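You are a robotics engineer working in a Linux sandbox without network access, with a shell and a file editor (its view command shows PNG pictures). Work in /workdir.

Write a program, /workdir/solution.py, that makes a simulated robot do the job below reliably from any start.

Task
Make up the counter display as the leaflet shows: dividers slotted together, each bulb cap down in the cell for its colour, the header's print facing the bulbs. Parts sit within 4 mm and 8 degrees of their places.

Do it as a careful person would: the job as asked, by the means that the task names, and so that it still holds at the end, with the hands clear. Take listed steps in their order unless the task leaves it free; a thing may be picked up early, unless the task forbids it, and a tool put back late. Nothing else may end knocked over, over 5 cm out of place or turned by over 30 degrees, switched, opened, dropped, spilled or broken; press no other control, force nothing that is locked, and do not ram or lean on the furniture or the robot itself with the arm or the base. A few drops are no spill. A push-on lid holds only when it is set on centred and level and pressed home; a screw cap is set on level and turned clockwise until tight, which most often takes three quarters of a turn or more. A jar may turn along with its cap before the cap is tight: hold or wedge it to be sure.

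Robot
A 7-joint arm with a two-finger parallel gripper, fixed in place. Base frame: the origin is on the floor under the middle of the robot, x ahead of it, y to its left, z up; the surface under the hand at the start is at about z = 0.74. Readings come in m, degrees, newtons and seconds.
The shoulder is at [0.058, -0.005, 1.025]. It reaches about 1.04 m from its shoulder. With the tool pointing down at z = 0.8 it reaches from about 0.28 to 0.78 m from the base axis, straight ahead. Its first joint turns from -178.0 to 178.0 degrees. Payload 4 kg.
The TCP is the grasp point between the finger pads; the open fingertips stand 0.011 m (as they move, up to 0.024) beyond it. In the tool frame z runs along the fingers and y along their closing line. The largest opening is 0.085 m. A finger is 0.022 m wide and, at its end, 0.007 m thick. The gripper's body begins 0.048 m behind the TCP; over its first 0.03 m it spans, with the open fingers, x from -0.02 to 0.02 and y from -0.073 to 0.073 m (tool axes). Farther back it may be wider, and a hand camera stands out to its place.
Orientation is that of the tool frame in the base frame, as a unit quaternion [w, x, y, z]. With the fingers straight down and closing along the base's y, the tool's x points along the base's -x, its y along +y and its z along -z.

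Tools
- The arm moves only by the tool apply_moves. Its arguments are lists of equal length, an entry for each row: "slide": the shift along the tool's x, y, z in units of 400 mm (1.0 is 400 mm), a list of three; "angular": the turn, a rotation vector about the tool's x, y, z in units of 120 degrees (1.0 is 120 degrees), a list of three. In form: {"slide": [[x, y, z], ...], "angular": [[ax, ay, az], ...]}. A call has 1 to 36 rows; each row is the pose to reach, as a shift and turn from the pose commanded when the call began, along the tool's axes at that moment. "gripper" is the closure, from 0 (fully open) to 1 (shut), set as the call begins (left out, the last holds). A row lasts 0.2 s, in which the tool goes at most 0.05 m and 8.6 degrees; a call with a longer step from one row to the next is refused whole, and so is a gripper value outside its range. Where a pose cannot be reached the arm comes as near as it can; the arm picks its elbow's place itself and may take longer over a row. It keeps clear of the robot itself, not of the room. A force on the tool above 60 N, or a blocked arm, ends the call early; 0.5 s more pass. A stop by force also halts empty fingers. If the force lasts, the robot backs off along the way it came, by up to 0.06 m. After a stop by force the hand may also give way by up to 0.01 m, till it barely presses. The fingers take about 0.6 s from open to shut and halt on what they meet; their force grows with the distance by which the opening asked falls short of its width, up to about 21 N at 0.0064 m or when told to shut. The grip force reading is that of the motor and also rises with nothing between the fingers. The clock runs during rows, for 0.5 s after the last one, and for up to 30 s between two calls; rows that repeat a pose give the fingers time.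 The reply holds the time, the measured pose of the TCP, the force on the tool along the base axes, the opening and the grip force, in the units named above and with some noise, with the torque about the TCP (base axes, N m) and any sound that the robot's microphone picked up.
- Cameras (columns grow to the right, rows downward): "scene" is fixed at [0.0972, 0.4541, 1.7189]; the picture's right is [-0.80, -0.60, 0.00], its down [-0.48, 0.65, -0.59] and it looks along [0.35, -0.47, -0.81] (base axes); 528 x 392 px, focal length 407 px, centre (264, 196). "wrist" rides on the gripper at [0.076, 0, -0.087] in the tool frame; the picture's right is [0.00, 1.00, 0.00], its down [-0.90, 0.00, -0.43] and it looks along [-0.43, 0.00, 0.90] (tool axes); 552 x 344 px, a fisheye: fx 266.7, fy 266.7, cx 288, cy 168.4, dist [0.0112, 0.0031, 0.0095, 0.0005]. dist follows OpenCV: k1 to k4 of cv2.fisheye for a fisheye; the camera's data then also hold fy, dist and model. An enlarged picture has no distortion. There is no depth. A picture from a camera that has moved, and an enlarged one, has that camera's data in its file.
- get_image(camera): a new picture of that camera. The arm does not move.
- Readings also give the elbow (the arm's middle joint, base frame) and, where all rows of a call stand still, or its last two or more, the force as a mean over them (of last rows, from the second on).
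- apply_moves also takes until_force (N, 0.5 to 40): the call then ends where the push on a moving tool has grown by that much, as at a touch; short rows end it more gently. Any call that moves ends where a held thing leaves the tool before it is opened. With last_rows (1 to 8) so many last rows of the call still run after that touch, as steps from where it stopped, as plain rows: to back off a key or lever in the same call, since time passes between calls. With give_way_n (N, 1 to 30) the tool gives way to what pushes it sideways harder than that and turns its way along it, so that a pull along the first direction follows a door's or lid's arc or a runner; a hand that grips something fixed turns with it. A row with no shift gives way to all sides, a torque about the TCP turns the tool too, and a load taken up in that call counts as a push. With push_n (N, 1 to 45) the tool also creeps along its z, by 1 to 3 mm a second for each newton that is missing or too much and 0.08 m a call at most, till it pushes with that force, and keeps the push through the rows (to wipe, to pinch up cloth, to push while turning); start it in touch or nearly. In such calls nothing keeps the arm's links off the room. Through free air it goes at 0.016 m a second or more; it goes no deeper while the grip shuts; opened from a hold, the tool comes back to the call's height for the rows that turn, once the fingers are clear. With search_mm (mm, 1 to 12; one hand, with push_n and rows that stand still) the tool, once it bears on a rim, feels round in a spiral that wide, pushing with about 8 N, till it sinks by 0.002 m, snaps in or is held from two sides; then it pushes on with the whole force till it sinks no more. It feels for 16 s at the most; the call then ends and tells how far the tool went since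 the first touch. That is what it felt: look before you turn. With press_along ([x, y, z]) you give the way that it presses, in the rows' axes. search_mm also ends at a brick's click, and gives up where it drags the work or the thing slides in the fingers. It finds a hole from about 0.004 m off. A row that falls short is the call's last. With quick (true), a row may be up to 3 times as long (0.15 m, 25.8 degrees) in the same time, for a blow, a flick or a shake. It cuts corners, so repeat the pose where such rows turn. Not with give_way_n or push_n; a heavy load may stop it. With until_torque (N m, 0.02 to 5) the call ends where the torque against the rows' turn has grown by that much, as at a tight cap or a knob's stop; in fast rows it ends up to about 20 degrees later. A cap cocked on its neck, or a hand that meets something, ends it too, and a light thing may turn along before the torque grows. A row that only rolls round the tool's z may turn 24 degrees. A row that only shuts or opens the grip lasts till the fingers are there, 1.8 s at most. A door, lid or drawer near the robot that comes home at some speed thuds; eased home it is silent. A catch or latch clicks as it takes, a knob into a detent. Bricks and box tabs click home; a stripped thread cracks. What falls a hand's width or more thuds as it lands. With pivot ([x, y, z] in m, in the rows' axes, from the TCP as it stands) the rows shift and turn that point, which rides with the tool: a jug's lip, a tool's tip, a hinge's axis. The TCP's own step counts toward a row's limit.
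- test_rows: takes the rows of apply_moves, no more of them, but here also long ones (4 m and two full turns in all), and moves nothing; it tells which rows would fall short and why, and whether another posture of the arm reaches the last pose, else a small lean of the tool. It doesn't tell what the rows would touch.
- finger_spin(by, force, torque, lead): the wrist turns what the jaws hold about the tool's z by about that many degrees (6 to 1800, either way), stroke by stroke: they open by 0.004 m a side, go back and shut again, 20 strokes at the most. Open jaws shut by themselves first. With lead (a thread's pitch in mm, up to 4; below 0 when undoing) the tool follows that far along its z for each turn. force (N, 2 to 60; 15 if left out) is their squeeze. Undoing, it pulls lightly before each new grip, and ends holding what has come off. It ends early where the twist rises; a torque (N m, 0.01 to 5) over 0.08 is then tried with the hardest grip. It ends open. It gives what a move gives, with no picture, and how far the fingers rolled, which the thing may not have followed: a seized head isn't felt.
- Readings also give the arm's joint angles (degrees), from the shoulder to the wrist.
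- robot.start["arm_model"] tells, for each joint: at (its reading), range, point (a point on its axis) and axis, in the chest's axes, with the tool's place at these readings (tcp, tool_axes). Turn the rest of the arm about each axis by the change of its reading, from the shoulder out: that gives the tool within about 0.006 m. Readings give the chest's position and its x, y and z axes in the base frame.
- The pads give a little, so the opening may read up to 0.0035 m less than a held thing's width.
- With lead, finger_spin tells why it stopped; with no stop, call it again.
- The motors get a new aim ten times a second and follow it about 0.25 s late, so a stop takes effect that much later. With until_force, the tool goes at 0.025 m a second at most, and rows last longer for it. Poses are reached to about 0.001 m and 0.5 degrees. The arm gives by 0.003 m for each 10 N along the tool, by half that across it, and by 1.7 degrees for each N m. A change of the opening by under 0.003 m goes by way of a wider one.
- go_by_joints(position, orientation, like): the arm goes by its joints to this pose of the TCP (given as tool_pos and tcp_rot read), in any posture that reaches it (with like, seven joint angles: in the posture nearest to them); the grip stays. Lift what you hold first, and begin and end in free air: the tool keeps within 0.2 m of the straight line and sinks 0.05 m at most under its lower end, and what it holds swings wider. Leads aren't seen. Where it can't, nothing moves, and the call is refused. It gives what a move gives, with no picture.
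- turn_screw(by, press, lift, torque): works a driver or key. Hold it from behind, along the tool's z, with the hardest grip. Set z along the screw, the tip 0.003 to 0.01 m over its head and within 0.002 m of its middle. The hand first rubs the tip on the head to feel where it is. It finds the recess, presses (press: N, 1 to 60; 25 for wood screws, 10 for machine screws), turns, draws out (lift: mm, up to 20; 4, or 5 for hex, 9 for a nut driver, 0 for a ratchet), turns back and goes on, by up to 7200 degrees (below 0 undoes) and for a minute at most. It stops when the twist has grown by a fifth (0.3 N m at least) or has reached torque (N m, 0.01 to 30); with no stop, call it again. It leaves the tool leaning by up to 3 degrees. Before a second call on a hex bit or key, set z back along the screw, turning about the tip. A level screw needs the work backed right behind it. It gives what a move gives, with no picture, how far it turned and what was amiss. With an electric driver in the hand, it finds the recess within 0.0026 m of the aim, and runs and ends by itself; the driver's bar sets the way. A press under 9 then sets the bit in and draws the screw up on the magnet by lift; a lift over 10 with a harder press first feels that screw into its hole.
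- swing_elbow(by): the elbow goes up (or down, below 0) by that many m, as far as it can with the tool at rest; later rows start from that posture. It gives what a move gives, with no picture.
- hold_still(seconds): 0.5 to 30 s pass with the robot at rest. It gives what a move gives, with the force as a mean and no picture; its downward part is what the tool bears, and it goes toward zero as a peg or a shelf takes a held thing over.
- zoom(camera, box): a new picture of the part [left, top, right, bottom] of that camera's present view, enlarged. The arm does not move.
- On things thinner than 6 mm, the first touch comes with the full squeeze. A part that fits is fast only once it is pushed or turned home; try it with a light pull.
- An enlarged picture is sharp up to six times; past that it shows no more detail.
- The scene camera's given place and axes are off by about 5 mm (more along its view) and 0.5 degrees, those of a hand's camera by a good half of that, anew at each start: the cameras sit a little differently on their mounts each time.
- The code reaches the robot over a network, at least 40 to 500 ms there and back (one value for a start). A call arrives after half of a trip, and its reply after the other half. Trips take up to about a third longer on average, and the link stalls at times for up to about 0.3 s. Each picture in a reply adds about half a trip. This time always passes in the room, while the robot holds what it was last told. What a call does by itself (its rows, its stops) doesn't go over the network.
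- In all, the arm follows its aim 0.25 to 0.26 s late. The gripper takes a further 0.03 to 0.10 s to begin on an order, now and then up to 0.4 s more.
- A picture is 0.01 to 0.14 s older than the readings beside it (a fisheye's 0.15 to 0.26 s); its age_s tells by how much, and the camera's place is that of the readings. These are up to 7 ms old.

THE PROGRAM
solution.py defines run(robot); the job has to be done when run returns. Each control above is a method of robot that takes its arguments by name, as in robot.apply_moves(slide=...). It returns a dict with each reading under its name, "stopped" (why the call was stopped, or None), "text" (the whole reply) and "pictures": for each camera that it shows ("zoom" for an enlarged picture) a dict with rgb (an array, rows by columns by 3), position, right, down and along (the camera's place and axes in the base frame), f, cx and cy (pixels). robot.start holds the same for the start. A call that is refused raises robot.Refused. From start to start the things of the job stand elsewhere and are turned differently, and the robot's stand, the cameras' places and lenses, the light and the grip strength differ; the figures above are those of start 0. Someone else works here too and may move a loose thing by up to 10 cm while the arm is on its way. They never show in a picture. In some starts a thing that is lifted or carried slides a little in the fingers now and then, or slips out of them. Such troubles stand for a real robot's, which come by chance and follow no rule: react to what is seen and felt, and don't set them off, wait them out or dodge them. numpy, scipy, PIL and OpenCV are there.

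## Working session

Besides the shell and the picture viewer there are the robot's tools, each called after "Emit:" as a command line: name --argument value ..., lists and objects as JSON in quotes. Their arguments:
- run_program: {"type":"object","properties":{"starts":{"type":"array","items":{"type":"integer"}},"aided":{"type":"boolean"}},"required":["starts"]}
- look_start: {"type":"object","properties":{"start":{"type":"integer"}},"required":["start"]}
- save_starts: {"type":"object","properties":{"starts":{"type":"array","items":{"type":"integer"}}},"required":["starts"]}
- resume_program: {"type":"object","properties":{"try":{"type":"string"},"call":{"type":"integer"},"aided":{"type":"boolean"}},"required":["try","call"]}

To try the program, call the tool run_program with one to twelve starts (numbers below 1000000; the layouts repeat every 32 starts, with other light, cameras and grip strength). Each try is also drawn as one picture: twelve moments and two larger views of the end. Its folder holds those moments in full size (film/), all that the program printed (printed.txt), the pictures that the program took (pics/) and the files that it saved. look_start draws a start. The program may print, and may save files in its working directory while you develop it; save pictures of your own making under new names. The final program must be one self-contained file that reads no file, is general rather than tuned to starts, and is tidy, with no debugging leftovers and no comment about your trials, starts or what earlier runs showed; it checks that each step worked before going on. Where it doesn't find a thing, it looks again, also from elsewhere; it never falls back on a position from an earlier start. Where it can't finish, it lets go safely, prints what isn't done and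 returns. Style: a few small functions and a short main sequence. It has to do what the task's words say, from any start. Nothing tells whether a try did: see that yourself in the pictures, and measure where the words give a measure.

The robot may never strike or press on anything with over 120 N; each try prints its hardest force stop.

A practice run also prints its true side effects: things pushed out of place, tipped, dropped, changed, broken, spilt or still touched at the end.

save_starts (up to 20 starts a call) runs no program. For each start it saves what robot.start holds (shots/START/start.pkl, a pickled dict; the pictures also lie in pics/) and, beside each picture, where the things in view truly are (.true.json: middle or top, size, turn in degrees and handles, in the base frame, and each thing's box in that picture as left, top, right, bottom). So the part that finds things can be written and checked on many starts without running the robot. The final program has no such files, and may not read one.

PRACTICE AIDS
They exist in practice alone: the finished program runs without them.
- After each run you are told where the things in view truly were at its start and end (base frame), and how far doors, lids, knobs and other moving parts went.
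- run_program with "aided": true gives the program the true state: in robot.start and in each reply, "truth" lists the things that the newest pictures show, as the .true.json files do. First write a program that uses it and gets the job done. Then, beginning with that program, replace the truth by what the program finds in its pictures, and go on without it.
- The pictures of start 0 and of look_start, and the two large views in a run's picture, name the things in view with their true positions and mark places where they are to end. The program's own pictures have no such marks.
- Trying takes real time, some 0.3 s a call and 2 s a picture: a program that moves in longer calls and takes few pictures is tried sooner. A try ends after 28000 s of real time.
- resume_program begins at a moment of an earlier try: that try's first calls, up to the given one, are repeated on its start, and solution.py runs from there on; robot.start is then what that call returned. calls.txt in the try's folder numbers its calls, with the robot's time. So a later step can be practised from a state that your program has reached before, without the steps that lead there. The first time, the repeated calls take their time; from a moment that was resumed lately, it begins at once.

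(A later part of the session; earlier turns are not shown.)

```bash
cd /workdir; cat dev/lib.py dev/base.py dev/reach.py dev/cal1.py; cat mont.py
```

```text
import sys,glob,json,types,time,pickle
sys.path.insert(0,'/workdir/dev')
import numpy as np, cv2
from base import load
from reach import truth
def source(): return ''.join(open(f).read() for f in sorted(glob.glob('/workdir/src/[a-z]_*.py')))
def module():
    m=types.ModuleType('sol'); exec(compile(source(),'sol','exec'),m.__dict__); return m
def shots(): return sorted(int(x.split('/')[-1]) for x in glob.glob('/workdir/shots/*'))
import numpy as np, json, cv2, pickle
from scipy.spatial.transform import Rotation as Rot
np.set_printoptions(precision=4,suppress=True,linewidth=160)
def rot_of(q): return Rot.from_quat([q[1],q[2],q[3],q[0]]).as_matrix()
def rz(a): return Rot.from_euler('z',a,degrees=True).as_matrix()
def ry(a): return Rot.from_euler('y',a,degrees=True).as_matrix()
def rx(a): return Rot.from_euler('x',a,degrees=True).as_matrix()
def down(yaw,pitch=0): return rz(yaw)@np.diag([-1.,1,-1])@ry(pitch)
CAM=np.array([0.076,0,-0.087])
def load(path):
    d=json.load(open(path[:-4]+'.json')); d={k:(np.array(v) if isinstance(v,list) else v) for k,v in d.items()}
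    d['rgb']=cv2.imread(path)[:,:,::-1].copy(); return d
def axes(p): return np.array([p['right'],p['down'],p['along']])
def project(p,P):
    c=(np.atleast_2d(P)-p['position'])@axes(p).T
    if p.get('model')=='fisheye':
        r=np.hypot(c[:,0],c[:,1]); t=np.arctan2(r,c[:,2]); k=p['dist']
        td=t*(1+k[0]*t**2+k[1]*t**4+k[2]*t**6+k[3]*t**8); xy=c[:,:2]*(td/np.maximum(r,1e-9))[:,None]
    else: xy=c[:,:2]/c[:,2:]
    return xy*p['f']+[p['cx'],p['cy']]
def rays(p,uv):
    xy=(np.atleast_2d(uv)-[p['cx'],p['cy']])/p['f']
    if p.get('model')=='fisheye':
        td=np.hypot(*xy.T); t=td.copy(); k=p['dist']
        for _ in range(10): t=td/(1+k[0]*t**2+k[1]*t**4+k[2]*t**6+k[3]*t**8)
        c=np.c_[xy*(np.sin(t)/np.maximum(td,1e-9))[:,None],np.cos(t)]
    else: c=np.c_[xy,np.ones(len(xy))]
    c=c@axes(p); return c/np.linalg.norm(c,axis=1)[:,None]
def on_z(p,uv,z):
    d=rays(p,uv); return p['position']+d*((z-p['position'][2])/d[:,2])[:,None]
class Arm:
    def __init__(s,robot):
        s.r=robot; s.last=robot.start
    @property
    def p(s): return np.array(s.last['tool_pos'])
    @property
    def R(s): return rot_of(s.last['tcp_rot'])
    def go(s,p,R,step=0.045,hold=1,**kw):
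        p=np.array(p,float)
        d=s.R.T@(p-s.p); rv=Rot.from_matrix(s.R.T@R).as_rotvec(degrees=True)
        n=int(max(1,np.ceil(np.linalg.norm(d)/step),np.ceil(np.linalg.norm(rv)/8)))
        f=np.r_[np.arange(1,n+1)/n,[1]*hold]
        s.last=s.r.apply_moves(slide=[list(d*k/0.4) for k in f],angular=[list(rv*k/120) for k in f],**kw)
        l=s.last
        print('t',l['clock'],'err mm',np.round((s.p-p)*1000,1),'deg',np.round(Rot.from_matrix(s.R@R.T).as_rotvec(degrees=True),2),'F',l['force'],'T',l['torque'],'w',l['gripper_width'],l['grip_force'],'j',l['joint angles'],l['stopped'],[x for x in l['text'].split('\n') if x.split(':')[0] not in ('clock','tool_pos','tcp_rot','force','torque','gripper_width','grip_force','joint angles','elbow','chest position','chest axes') and 'joints allow' not in x])
        return s.last
    def cam(s):
        R=s.R; a=0.4456
        return dict(position=s.p+R@CAM,right=R[:,1],down=R@[-np.cos(a),0,-np.sin(a)],along=R@[-np.sin(a),0,np.cos(a)],f=266.7,cx=288,cy=168.4,model='fisheye',dist=[0.0112,0.0031,0.0095,0.0005])
    def zoom(s,P,half):
        u,v=project(s.cam(),np.array(P,float))[0]
        box=[int(max(0,u-half)),int(max(0,v-half)),int(min(552,u+half)),int(min(344,v+half))]
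        r=s.r.zoom(camera='wrist',box=box); print('zoom',box,r['text']); return r['pictures']['zoom']
    def view(s,T,yaw,pitch,dist,**kw):
        R=down(yaw,pitch); a=np.radians(18)
        c=np.array(T)-dist*(R@[-np.sin(a),0,np.cos(a)])
        return s.go(c-R@CAM,R,**kw)
import sys; sys.path.insert(0,'/workdir/dev')
from base import *
S=np.array([0.06,0,1.025]); U,F,L=0.4208,0.3143,0.3096
def truth(s):
    T={}
    for c in ('scene','wrist'):
        for t in json.load(open(f'/workdir/shots/{s}/pics/000_{c}.true.json'))['things']: T[(t['name'],tuple(t['centre']))]=t
    return list(T.values())
def reach(p,z,dmax=0.728):
    W=p-L*z; v=W-S; d=np.linalg.norm(v)
    if d>dmax or d<0.27: return False
    e=v/d; up=np.array([0,0,1.])-e*e[2]; up/=np.linalg.norm(up)
    a=(U*U-F*F+d*d)/(2*d); E=S+a*e+np.sqrt(U*U-a*a)*up
    return np.degrees(np.arccos((W-E)@z/F))<114
def runs(v):
    v=list(v)
    return '-' if not v else f'{v[0]}..{v[-1]}'
if __name__=='__main__':
  for s in range(32):
    T=truth(s); tr=[t for t in T if 'tray' in t['name']][0]; h=[t for t in T if 'header' in t['name']][0]
    Rh=rz(h['yaw']); Rt=rz(tr['yaw']); hc=np.array(h['centre']); tc=np.array(tr['centre']); tc[:2]-=Rt[:2,1]*0.0039
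    out=f"{s:2d} rel {((tr['yaw']-h['yaw']+180)%360-180):5.0f} d {np.linalg.norm((hc-S)[:2]):.2f} {np.linalg.norm((tc-S)[:2]):.2f} "
    for off in (0,0.06,0.11):
        pk=[];pl=[]
        for p in range(-60,95,5):
            z=-np.array([np.sin(np.radians(p)),0,np.cos(np.radians(p))])
            if all(reach(np.r_[hc[:2],0.89+dz]+Rh@[off,0,0],Rh@z) for dz in (0,0.035)): pk.append(p)
            if all(reach(np.r_[tc[:2],0.886+dz]+Rt@[off,0.098,0],Rt@z) for dz in (0,0.065)): pl.append(p)
        both=sorted(set(pk)&set(pl),key=abs)
        out+=f"| H{int(off*1000)} {runs(pk):8s} {runs(pl):8s} {str(both[0]) if both else 'NONE':4s}"
    for k,off in ((0.081,0),(0.039,0.095),(0.039,-0.095),(0.123,0)):
        pk=[p for p in range(-60,65,5) if all(reach(np.r_[hc[:2],0.785+dz]+Rh@[off,-k,0],Rh@-np.array([np.sin(np.radians(p)),0,np.cos(np.radians(p))])) for dz in (0,0.03))]
        out+=f" | {runs(pk):8s}"
    print(out)
import sys; sys.path.insert(0,'/workdir/dev')
from base import *
from scipy.optimize import least_squares
from scipy.ndimage import map_coordinates, gaussian_filter
D='runs/004_start0/pics/'
pics=[load(D+f'{n:03d}_zoom.png') for n in (5,8,12,16)]+[load('runs/003_start0/pics/'+n+'.png') for n in ('008_zoom','011_zoom','018_wrist','006_wrist')]
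def corr(p,c):
    A=axes(p); q=dict(p); q['position']=p['position']+c[:3]@A
    A2=Rot.from_rotvec(c[3:6]).as_matrix()@A
    q['right'],q['down'],q['along']=A2; return q
def model(x):
    G=np.array([[i*.062,j*.062,0] for i in (-1.5,-.5,.5,1.5) for j in (-1,0,1)])
    th=np.linspace(0,2*np.pi,24,endpoint=False); N=np.c_[np.cos(th),np.sin(th),0*th]
    P=(G[:,None]+x[5]*N[None]).reshape(-1,3); N=np.tile(N,(12,1))
    R=rz(x[3]); return P@R.T+x[:3],N@R.T
x=np.r_[0.546,-0.004,0.76,-90,0.062,0.0142,np.zeros(6)]
for rng in (12,8,4,4,2,2,2):
    obs=[]
    for p in pics:
        q=corr(p,x[6:]); P,N=model(x); uv=project(q,P); n=project(q,P+N*1e-3)-uv; n/=np.linalg.norm(n,axis=1)[:,None]
        g=gaussian_filter(p['rgb'].astype(float).mean(2),0.7)
        s=np.arange(-rng,rng+.01,0.1); S=uv[:,None]+n[:,None]*s[None,:,None]
        f=lambda S: map_coordinates(g,[S[...,1],S[...,0]],order=1,mode='nearest')
        d=f(S+n[:,None]*.7)-f(S-n[:,None]*.7); k=d.argmax(1); ok=(d.max(1)>6)&(uv>3).all(1)&(uv<[g.shape[1]-4,g.shape[0]-4]).all(1)
        obs.append((uv+n*s[k][:,None],n,ok))
    def res(x):
        P,N=model(x); return np.concatenate([x[4:5]-.062]+[(((project(corr(p,x[6:]),P)-o)*n).sum(1))[ok] for p,(o,n,ok) in zip(pics,obs)])
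    r=least_squares(res,x,loss='soft_l1',f_scale=0.5,x_scale=1e-3); x=r.x
    print(x[:6],x[6:9]*1000,np.degrees(x[9:]),np.median(abs(r.fun)),len(r.fun))

for p,(o,n,ok) in zip(pics,obs):
    P,N=model(x); e=((project(corr(p,x[6:]),P)-o)*n).sum(1); print(ok.sum(),np.median(e[ok]),np.median(abs(e[ok])),np.linalg.lstsq(n[ok],e[ok],rcond=None)[0])
np.save('v/cal0.npy',x)
R=rz(x[3])
def T(P): return (P-np.r_[x[:2],0.74])@R*1000
def L(n): return corr(load(D+f'{n:03d}_zoom.png'),x[6:])
def tri(*obs):
    A=np.zeros((3,3));b=np.zeros(3)
    for n,uv in obs:
        p=L(n); d=rays(p,uv)[0]; M=np.eye(3)-np.outer(d,d); A+=M;b+=M@p['position']
    return np.linalg.solve(A,b)
print('back wall top corner',T(tri((12,(1114-1104,637-552)),(26,(239,677-552)))),T(tri((12,(1650-1104,636-552)),(24,(1340-1104,375)))))
print('notch mouth',T(tri((19,(308,288)),(21,(874-552,237)))),T(tri((19,(308,198)),(21,(785-552,238)))))
print('notch throat',T(tri((19,(308,264)),(21,(850-552,218)))),T(tri((19,(308,227)),(21,(811-552,218)))))
for z in (0.784,0.786):
  print(z)
  for n,pts in ((24,[(1378,368),(1423,368),(1425,367),(1453,367),(1378,296),(1455,337),(1455,295)]),(26,[(278,690),(324,690),(327,690),(353,690),(278,763),(356,719),(356,768)]),(19,[(237,250),(267,250)])):
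    p=L(n); pts=np.array(pts)-({24:(1104,0),26:(0,552),19:(0,0)}[n]); print(n,T(on_z(p,pts,z))[:,:2].round(1).tolist())
print(T(on_z(L(24),[(1340-1104,375),(1377-1104,375)],0.798)))
print(T(on_z(L(26),[(239,677-552),(277,677-552)],0.798)))
print(T(on_z(L(12),[(1200-1104,1014-552),(1200-1104,1020-552)],0.786)))
for n in (30,36,38,31,32): print(n,L(n)['position'],L(n)['f'])
print('long top end',tri((30,(107,235)),(31,(943-552,96))), tri((30,(184,461)),(36,(302,1001-552))),tri((30,(232,461)),(36,(349,982-552))),tri((30,(204,234)),(36,(17,734-552))))
print('short',tri((30,(457,290)),(36,(309,588-552))),tri((30,(386,445)),(36,(505,881-552))))
print('rail hdr',tri((30,(61,301)),(36,(29,877-552))),'rail',tri((30,(306,290)),(36,(198,722-552))))
print('base', tri((30,(467,278)),(36,(371,568-552))))
import sys,cv2,numpy as np
def mont(out,files,cols=2,scale=1.0):
    ims=[cv2.imread(f) if isinstance(f,str) else f for f in files]
    ims=[cv2.resize(i,None,fx=scale,fy=scale,interpolation=cv2.INTER_CUBIC if scale>1 else cv2.INTER_AREA) for i in ims]
    h=max(i.shape[0] for i in ims); w=max(i.shape[1] for i in ims)
    rows=(len(ims)+cols-1)//cols
    M=np.zeros((rows*h,cols*w,3),np.uint8)
    for k,i in enumerate(ims):
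        M[k//cols*h:k//cols*h+i.shape[0],k%cols*w:k%cols*w+i.shape[1]]=i
        if isinstance(files[k],str): cv2.putText(M,files[k].split('/')[-1][:-4],(k%cols*w+3,k//cols*h+14),0,0.5,(0,0,255),1)
    cv2.imwrite(out,M)
if __name__=='__main__':
    mont(sys.argv[1],sys.argv[4:],int(sys.argv[2]),float(sys.argv[3]))
```

View /workdir/start0/pics/000_scene.png

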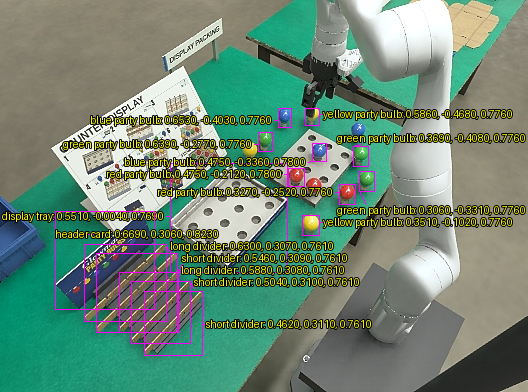

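```bash
cd /workdir; python mont.py v/m.png 4 0.9 shots/{0,1,2,3,4,5,6,7,8,9,10,11,12,13,14,15}/pics/000_scene.png; python mont.py v/m2.png 2 1.3 runs/003_start0/pics/010_wrist.png runs/003_start0/pics/011_zoom.png runs/004_start0/pics/005_zoom.png runs/004_start0/pics/030_zoom.png; cat dev/div1.py dev/t_leaf.py dev/t_scene.py; cat solution.py
```

```text
import sys; sys.path.insert(0,'/workdir/dev')
from base import *
from scipy.optimize import least_squares
from scipy.ndimage import map_coordinates, gaussian_filter
c=np.load('v/cal0.npy')[6:]
def corr(p,c):
    A=axes(p); q=dict(p); q['position']=p['position']+c[:3]@A
    q['right'],q['down'],q['along']=Rot.from_rotvec(c[3:6]).as_matrix()@A; return q
pics=[corr(load(f),c) for f in ('runs/004_start0/pics/030_zoom.png','runs/004_start0/pics/036_zoom.png','runs/003_start0/pics/019_zoom.png')]
for x0,L,t in (((.462,.311,.774),.184,.003),((.504,.31,.774),.184,.003),((.546,.309,.774),.184,.003),((.588,.308,.774),.254,.003),((.63,.307,.774),.254,.003)):
    x=np.r_[x0,-91,t,L]
    def model(x):
        s=np.linspace(-.47,.47,30)*L
        P=np.r_[np.c_[s,0*s+x[4]/2,0*s],np.c_[s,0*s-x[4]/2,0*s],[[x[5]/2,0,0],[-x[5]/2,0,0]]*3]
        N=np.r_[[[0,1,0]]*30,[[0,-1,0]]*30,[[1,0,0],[-1,0,0]]*3]; T=np.cross(N,[0,0,1])
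        R=rz(x[3]); return P@R.T+x[:3],N@R.T,T@R.T
    for rng in (5,3,2,1.5):
        obs=[]
        for q in pics:
            P,N,T=model(x); uv=project(q,P); t_=project(q,P+T*1e-3)-uv; n=t_[:,::-1]*[1,-1]; n*=np.sign(((project(q,P+N*1e-3)-uv)*n).sum(1))[:,None]; n/=np.linalg.norm(n,axis=1)[:,None]
            g=gaussian_filter(q['rgb'][...,0].astype(float),0.7)
            s=np.arange(-rng,rng+.01,0.1); S=uv[:,None]+n[:,None]*s[None,:,None]
            f=lambda S: map_coordinates(g,[S[...,1],S[...,0]],order=1,mode='nearest')
            d=f(S-n[:,None]*.7)-f(S+n[:,None]*.7); k=d.argmax(1); ok=(d.max(1)>6)
            obs.append((uv+n*s[k][:,None],n,ok))
        def res(x):
            P,N,T=model(x); return np.concatenate([(((project(p,P)-o)*n).sum(1))[ok] for p,(o,n,ok) in zip(pics,obs)])
        r=least_squares(res,x,loss='soft_l1',f_scale=0.5,x_scale=[1e-3,1e-3,1e-3,1,1e-3,1e-3]); x=r.x
    print(x,np.median(abs(r.fun)),len(r.fun))
from lib import *
S=module()
c=np.load('../v/cal0.npy')[6:]
D='../runs/003_start0/pics/'
def blobs(v,box):
    out=[]
    for col,h in S.HUES.items():
        n,_,st,ce=cv2.connectedComponentsWithStats(v.tinted(*h,0.35).astype(np.uint8),connectivity=4)
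        out+=[(col,ce[i],st[i,4]) for i in range(1,n) if st[i,4]>20 and box[0]<ce[i][0]<box[2] and box[1]<ce[i][1]<box[3]]
    return out
def tri(*obs):
    A=np.zeros((3,3));b=np.zeros(3)
    for v,uv in obs:
        d=v.rays(np.array(uv,float)); M=np.eye(3)-np.outer(d,d); A+=M;b+=M@v.origin
    return np.linalg.solve(A,b)
v1=S.View(load(D+'011_zoom.png'),c); v2=S.View(load(D+'008_zoom.png'),c); v3=S.View(load(D+'004_zoom.png')); v4=S.View(load(D+'001_zoom.png')); v5=S.View(load(D+'010_wrist.png'),c)
b1=blobs(v1,(85,275,195,360)); b3=blobs(v3,(285,115,460,290))
print([(a,b.round(1),c) for a,b,c in b3])
near=lambda B,p: min(B,key=lambda b:np.linalg.norm(b[1]-p))[1]
P=[tri((v1,near(b1,p)),(v3,near(b3,np.array(q)/1.5))) for p,q in (((177,344),(468,304)),((98,342),(595,206)),((180,294),(522,401)),((101,291),(645,303)))]
print(np.array(P), np.linalg.norm(P[1]-P[0])/3,np.linalg.norm(P[2]-P[0])/2, np.degrees(np.arcsin((P[0][2]-P[2][2])/np.linalg.norm(P[2]-P[0]))))
C=[tri((v5,p),(v4,np.array(q)/1.5)) for p,q in (((160,79),(697,326)),((441,94),(330,640)))]
print(C)
yaw=S.bearing(P[1]-P[0]); mid=np.mean(P,0); R=S.turn(S.UP,yaw); n=np.cross(P[1]-P[0],P[0]-P[2])
print(yaw,mid)
for v,uv in ((v4,np.array((90,305))/1.5),(v4,np.array((546,22))/1.5),(v4,np.array((697,326))/1.5),(v5,(441,94)),(v5,(160,79))):
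    d=v.rays(np.array(uv,float)); X=v.origin+d*((mid-v.origin)@n)/(d@n); print(((X-[mid[0],mid[1],.74])@R).round(4))
from lib import *
S=module()
for s in shots():
    v=S.View(load(f'/workdir/shots/{s}/pics/000_scene.png')); T=truth(s)
    tr=[t for t in T if 'tray' in t['name']][0]; h=[t for t in T if 'header' in t['name']][0]
    t0=time.time()
    f=S.search_tray(v,(0.35,0.15),0.6,np.arange(0,180,4),0.004)
    t1=time.time()
    r=S.search_rack(v,list(S.RACK_SLOTS)[:5],(0.35,0.15),0.7,np.arange(0,360,4),0.004)
    t2=time.time()
    b=S.spot_bulbs(v)
    rc=S.placed([*h['centre'][:2],h['yaw']],[0,-0.123,0])
    print(s,' '.join('%.2f d%3.0f y%3.0f |'%(c,1000*np.linalg.norm(p[:2]-tr['centre'][:2]),(p[2]-tr['yaw']+90)%180-90) for c,p in f),'rack %.2f d%3.0f y%3.0f'%(r[0],1000*np.linalg.norm(r[1][:2]-rc[:2]),S.wrap(r[1][2]-h['yaw'])),[sum(x[0]==c for x in b) for c in S.HUES],np.sort([x[2] for x in b])[:4].round(2),'%.1f %.1f %.1f'%(t1-t0,t2-t1,time.time()-t2))
import sys; sys.path.insert(0,'/workdir/dev')
from base import *
def run(robot):
    s=robot.start; cp=np.array(s['tool_pos']); cR=rot_of(s['tcp_rot'])
    def show(tag,l): print(tag,'t',l['clock'],'e',np.round((np.array(l['tool_pos'])-cp)*1000,1),np.round(Rot.from_matrix(rot_of(l['tcp_rot'])@cR.T).as_rotvec(degrees=True),2),l['joint angles'],l['stopped'] or '')
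    def go(tag,p,R,step=0.045,hold=0,**kw):
        nonlocal cp,cR
        p=np.array(p,float); d=cR.T@(p-cp); rv=Rot.from_matrix(cR.T@R).as_rotvec(degrees=True)
        n=int(max(1,np.ceil(np.linalg.norm(d)/step),np.ceil(np.linalg.norm(rv)/8)))
        f=np.r_[np.arange(1,n+1)/n,[1]*hold]
        l=robot.apply_moves(slide=[list(d*k/0.4) for k in f],angular=[list(rv*k/120) for k in f],**kw)
        cp,cR=p,R; show(tag,l); return l
    go('far',[0.55,0,1.0],down(90)); show('still',robot.hold_still(seconds=0.5)); show('still',robot.hold_still(seconds=2))
    for k in range(3):
        go('down',[0.55,0,0.9],down(90)); go('dn10',[0.55,0,0.89],down(90),step=0.005); go('dn10',[0.55,0,0.88],down(90),step=0.005,hold=k*2)
        go('up',[0.55,0,1.0],down(90),hold=k*2)
    for k in range(8): go('x+.3',cp+[0.0003,0,0],cR)
    for k in range(8): go('y+.3',cp+[0,0.0003,0],cR)
    for k in range(6): go('y-.3',cp-[0,0.0003,0],cR)
    for k in range(4): go('yaw.15',cp,rz(0.15)@cR)
    for k in range(2):
        go('A',[0.45,-0.3,1.0],down(200),hold=k*3); go('A dn',[0.45,-0.3,0.95],down(200),step=0.01); go('B',[0.5,0.3,1.0],down(80),hold=k*3); go('C',[0.55,0,1.0],down(90),hold=k*3)
    go('uf',[0.55,0,0.95],down(90),until_force=5); go('uf',[0.55,0,0.93],down(90),until_force=5)
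    q=Rot.from_matrix(down(90)).as_quat()
    cp=np.array([0.55,0,1.0]); l=robot.go_by_joints(position=list(cp),orientation=[q[3],*q[:3]]); show('gbj',l); go('dn',[0.55,0,0.95],down(90))
```

View /workdir/v/m.png

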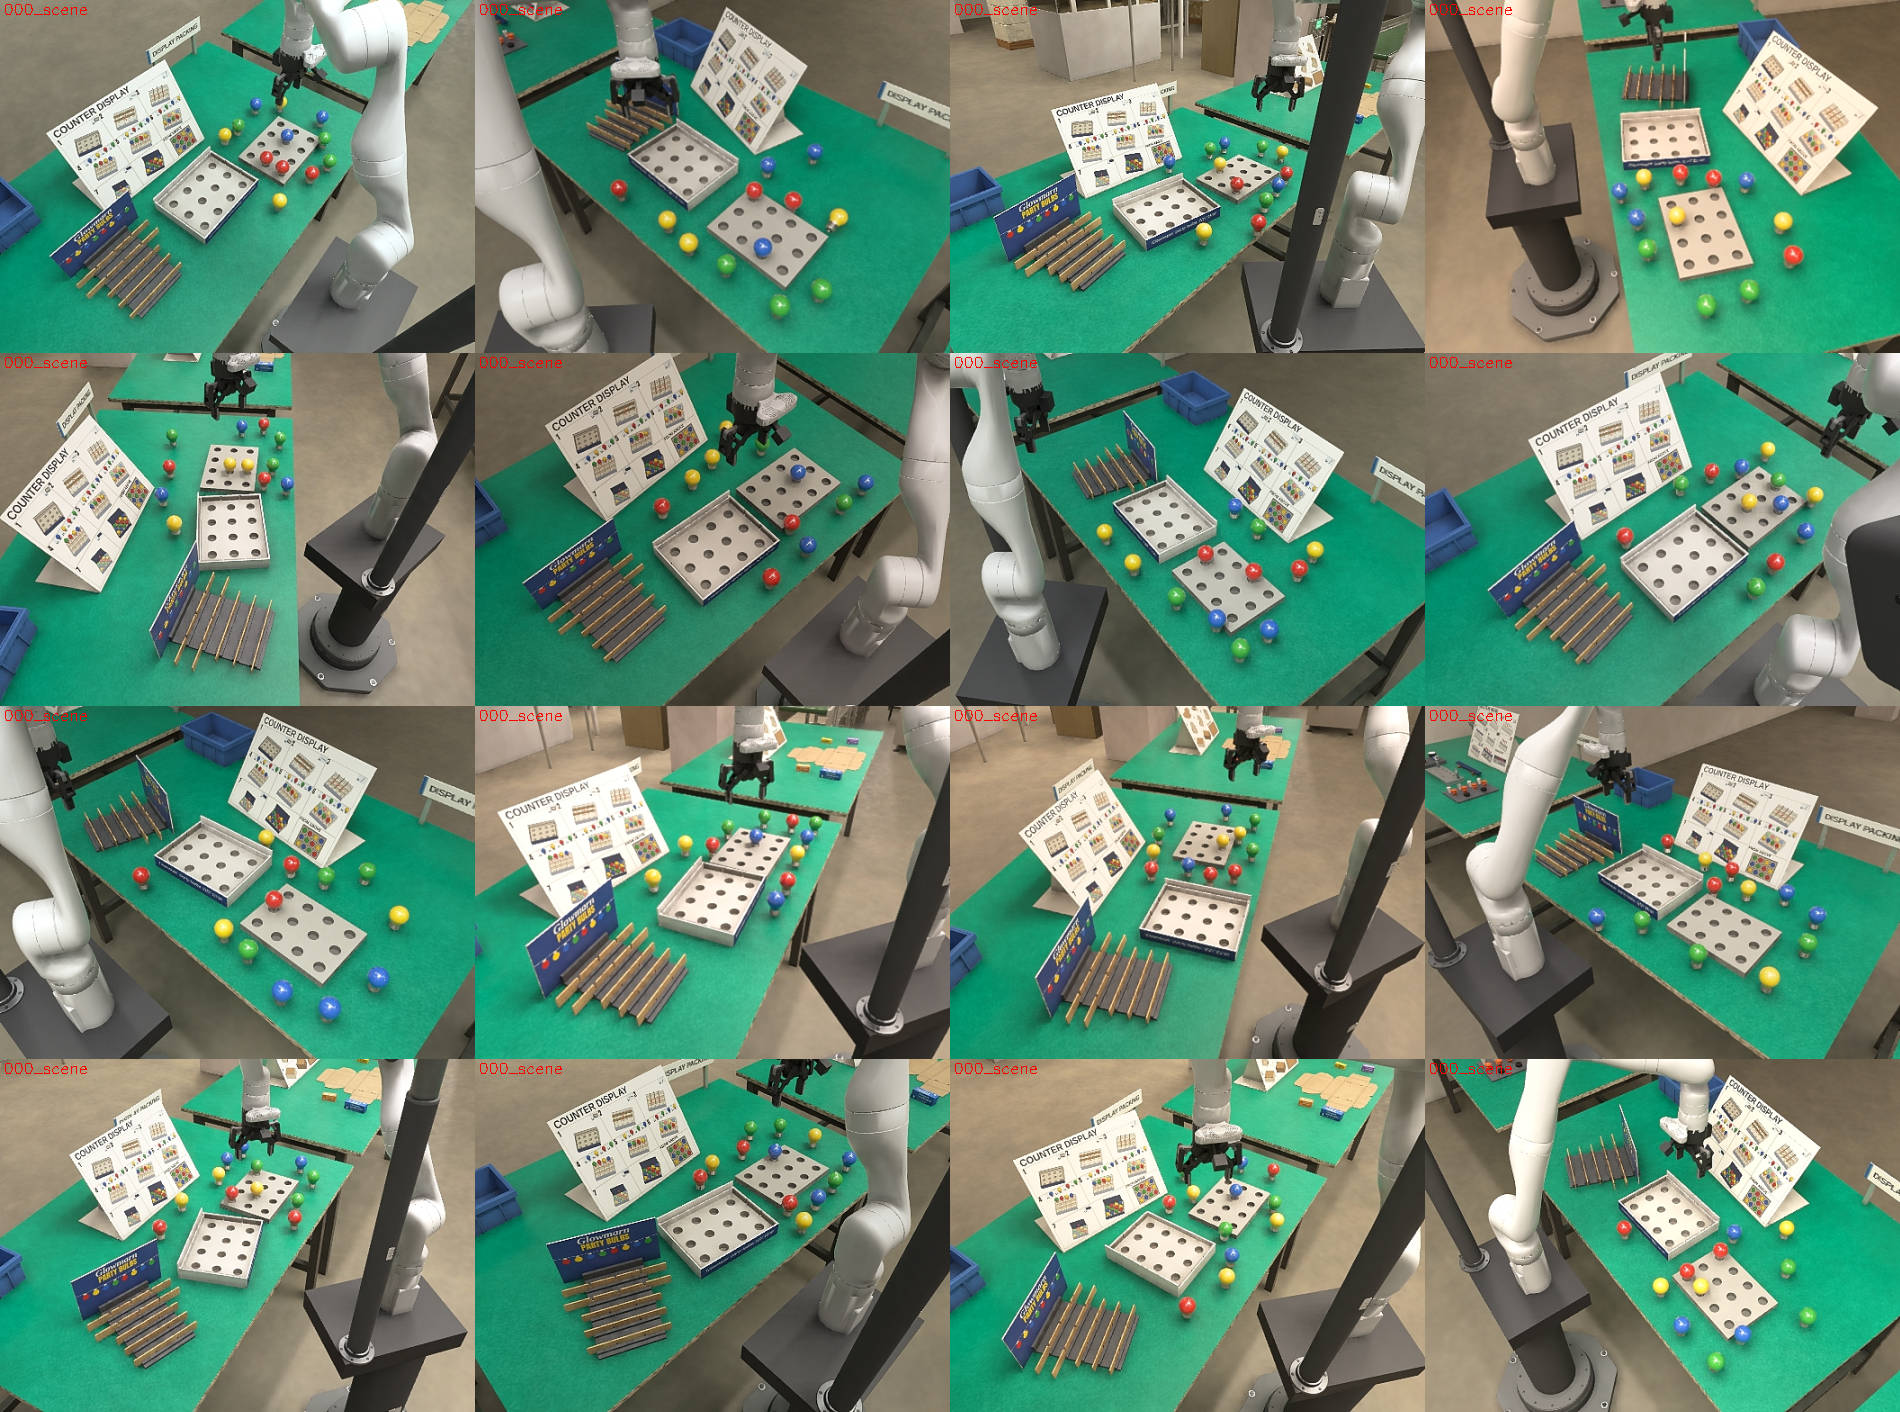

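View /workdir/v/m2.png

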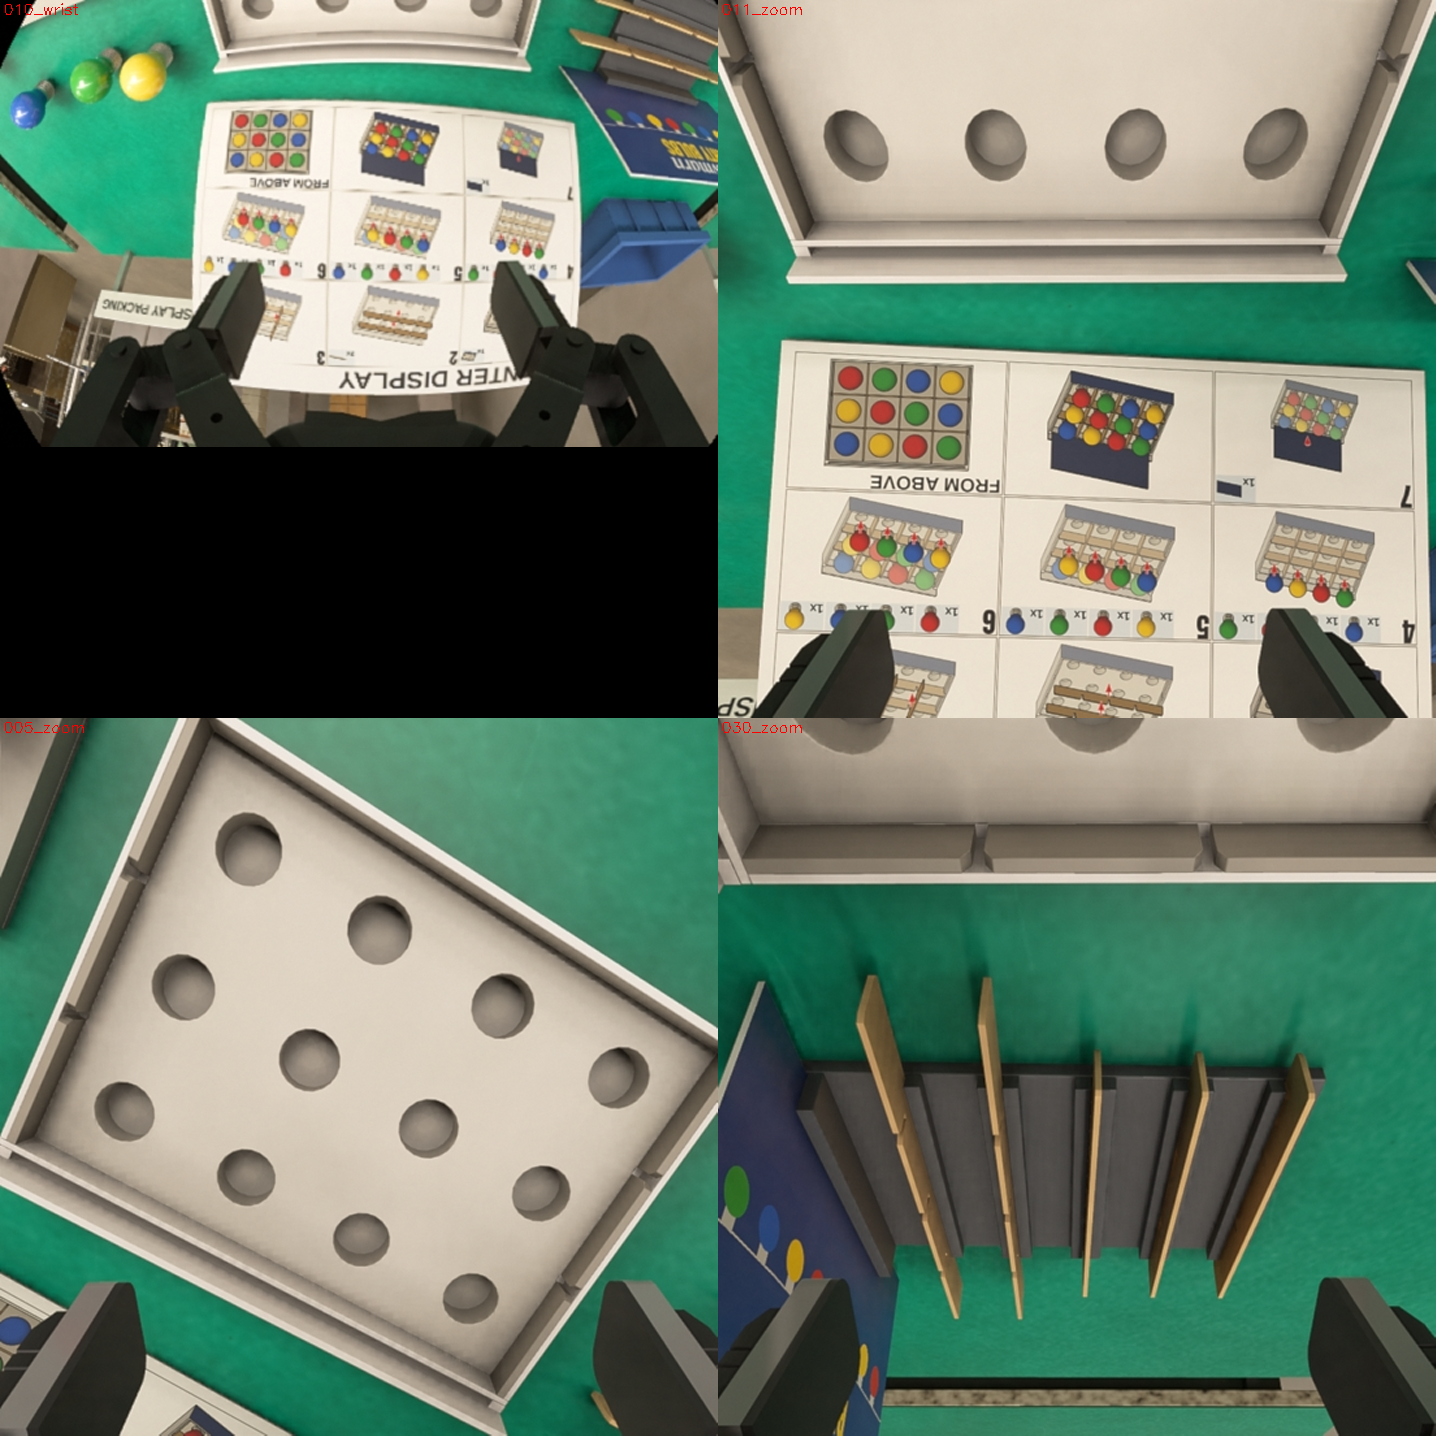

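```bash
cd /workdir; ls runs/004_start0/pics runs/007_start0/pics | tr '\n' ' '; python mont.py v/m2.png 3 1.0 runs/004_start0/pics/042_zoom.png $(ls runs/007_start0/pics/*zoom.png | head -8); cat shots/1/pics/000_scene.true.json | head -c 1500
```

```text
runs/004_start0/pics: 000_scene.json 000_scene.png 000_wrist.json 000_wrist.png 005_zoom.json 005_zoom.png 008_zoom.json 008_zoom.png 012_zoom.json 012_zoom.png 016_zoom.json 016_zoom.png 019_zoom.json 019_zoom.png 021_zoom.json 021_zoom.png 024_zoom.json 024_zoom.png 026_zoom.json 026_zoom.png 030_zoom.json 030_zoom.png 031_zoom.json 031_zoom.png 032_zoom.json 032_zoom.png 036_zoom.json 036_zoom.png 037_zoom.json 037_zoom.png 038_zoom.json 038_zoom.png 042_zoom.json 042_zoom.png  runs/007_start0/pics: 000_scene.json 000_scene.png 000_wrist.json 000_wrist.png 009_zoom.json 009_zoom.png 010_wrist.json 010_wrist.png 017_zoom.json 017_zoom.png 018_zoom.json 018_zoom.png 026_zoom.json 026_zoom.png 027_zoom.json 027_zoom.png 030_zoom.json 030_zoom.png 033_zoom.json 033_zoom.png 043_zoom.json 043_zoom.png 044_wrist.json 044_wrist.png 051_zoom.json 051_zoom.png 052_zoom.json 052_zoom.png 060_zoom.json 060_zoom.png 061_zoom.json 061_zoom.png 064_zoom.json 064_zoom.png 067_zoom.json 067_zoom.png 076_zoom.json 076_zoom.png 077_wrist.json 077_wrist.png 084_zoom.json 084_zoom.png 086_zoom.json 086_zoom.png 093_zoom.json 093_zoom.png 094_zoom.json 094_zoom.png 097_zoom.json 097_zoom.png 100_zoom.json 100_zoom.png 109_zoom.json 109_zoom.png 110_wrist.json 110_wrist.png 117_zoom.json 117_zoom.png 118_zoom.json 118_zoom.png 126_zoom.json 126_zoom.png 127_zoom.json 127_zoom.png 129_zoom.json 129_zoom.png 132_zoom.json 132_zoom.png 141_zoom.json 141_zoom.png 142_wrist.json 142_wrist.png 149_zoom.json 149_zoom.png 150_zoom.json 150_zoom.png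 157_zoom.json 157_zoom.png 158_zoom.json 158_zoom.png 160_zoom.json 160_zoom.png 164_zoom.json 164_zoom.png 172_zoom.json 172_zoom.png 173_wrist.json 173_wrist.png 180_zoom.json 180_zoom.png 181_zoom.json 181_zoom.png 187_zoom.json 187_zoom.png 188_zoom.json 188_zoom.png 191_zoom.json 191_zoom.png 194_zoom.json 194_zoom.png {"time_s": 0.0, "things": [{"name": "display tray", "centre": [0.584, -0.193, 0.769], "size": [0.262, 0.201, 0.058], "yaw": -137.0, "tilt": 0, "foot_top_z": [0.74, 0.798], "box": [169, 132, 293, 235]}, {"name": "long divider", "centre": [0.819, -0.028, 0.761], "size": [0.254, 0.003, 0.026], "yaw": -126.0, "tilt": 0, "foot_top_z": [0.748, 0.774], "box": [145, 111, 211, 146]}, {"name": "long divider", "centre": [0.853, -0.052, 0.761], "size": [0.254, 0.003, 0.026], "yaw": -126.0, "tilt": 0, "foot_top_z": [0.748, 0.774], "box": [159, 106, 219, 138]}, {"name": "short divider", "centre": [0.716, 0.045, 0.761], "size": [0.184, 0.003, 0.026], "yaw": -126.0, "tilt": 0, "foot_top_z": [0.748, 0.774], "box": [124, 136, 173, 166]}, {"name": "short divider", "centre": [0.75, 0.021, 0.761], "size": [0.184, 0.003, 0.026], "yaw": -126.0, "tilt": 0, "foot_top_z": [0.748, 0.774], "box": [134, 129, 183, 158]}, {"name": "short divider", "centre": [0.784, -0.003, 0.761], "size": [0.184, 0.003, 0.026], "yaw": -126.0, "tilt": 0, "foot_top_z": [0.748, 0.774], "box": [144, 122, 192, 150]}, {"name": "header card", "centre": [0.885, -0.075, 0.823], "size": [0.244, 0.002, 0.15], "yaw": -126.0, "tilt": 2, "foot_top_z": [0.748, 0.898], "box": [156, 64, 226, 130]}, {"name": "yellow party bulb", "centre": [0.357, -0.594, 0.759], "size": [0.045, 0.045, 0.073], "yaw": -121.0, "tilt": 76, "foot_top_z": [0.719, 0.799], "box": [390, 232, 414, 258]}, {"name": "blue party bulb", "centre":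 [0.586, -0.584, 0.776], "
```

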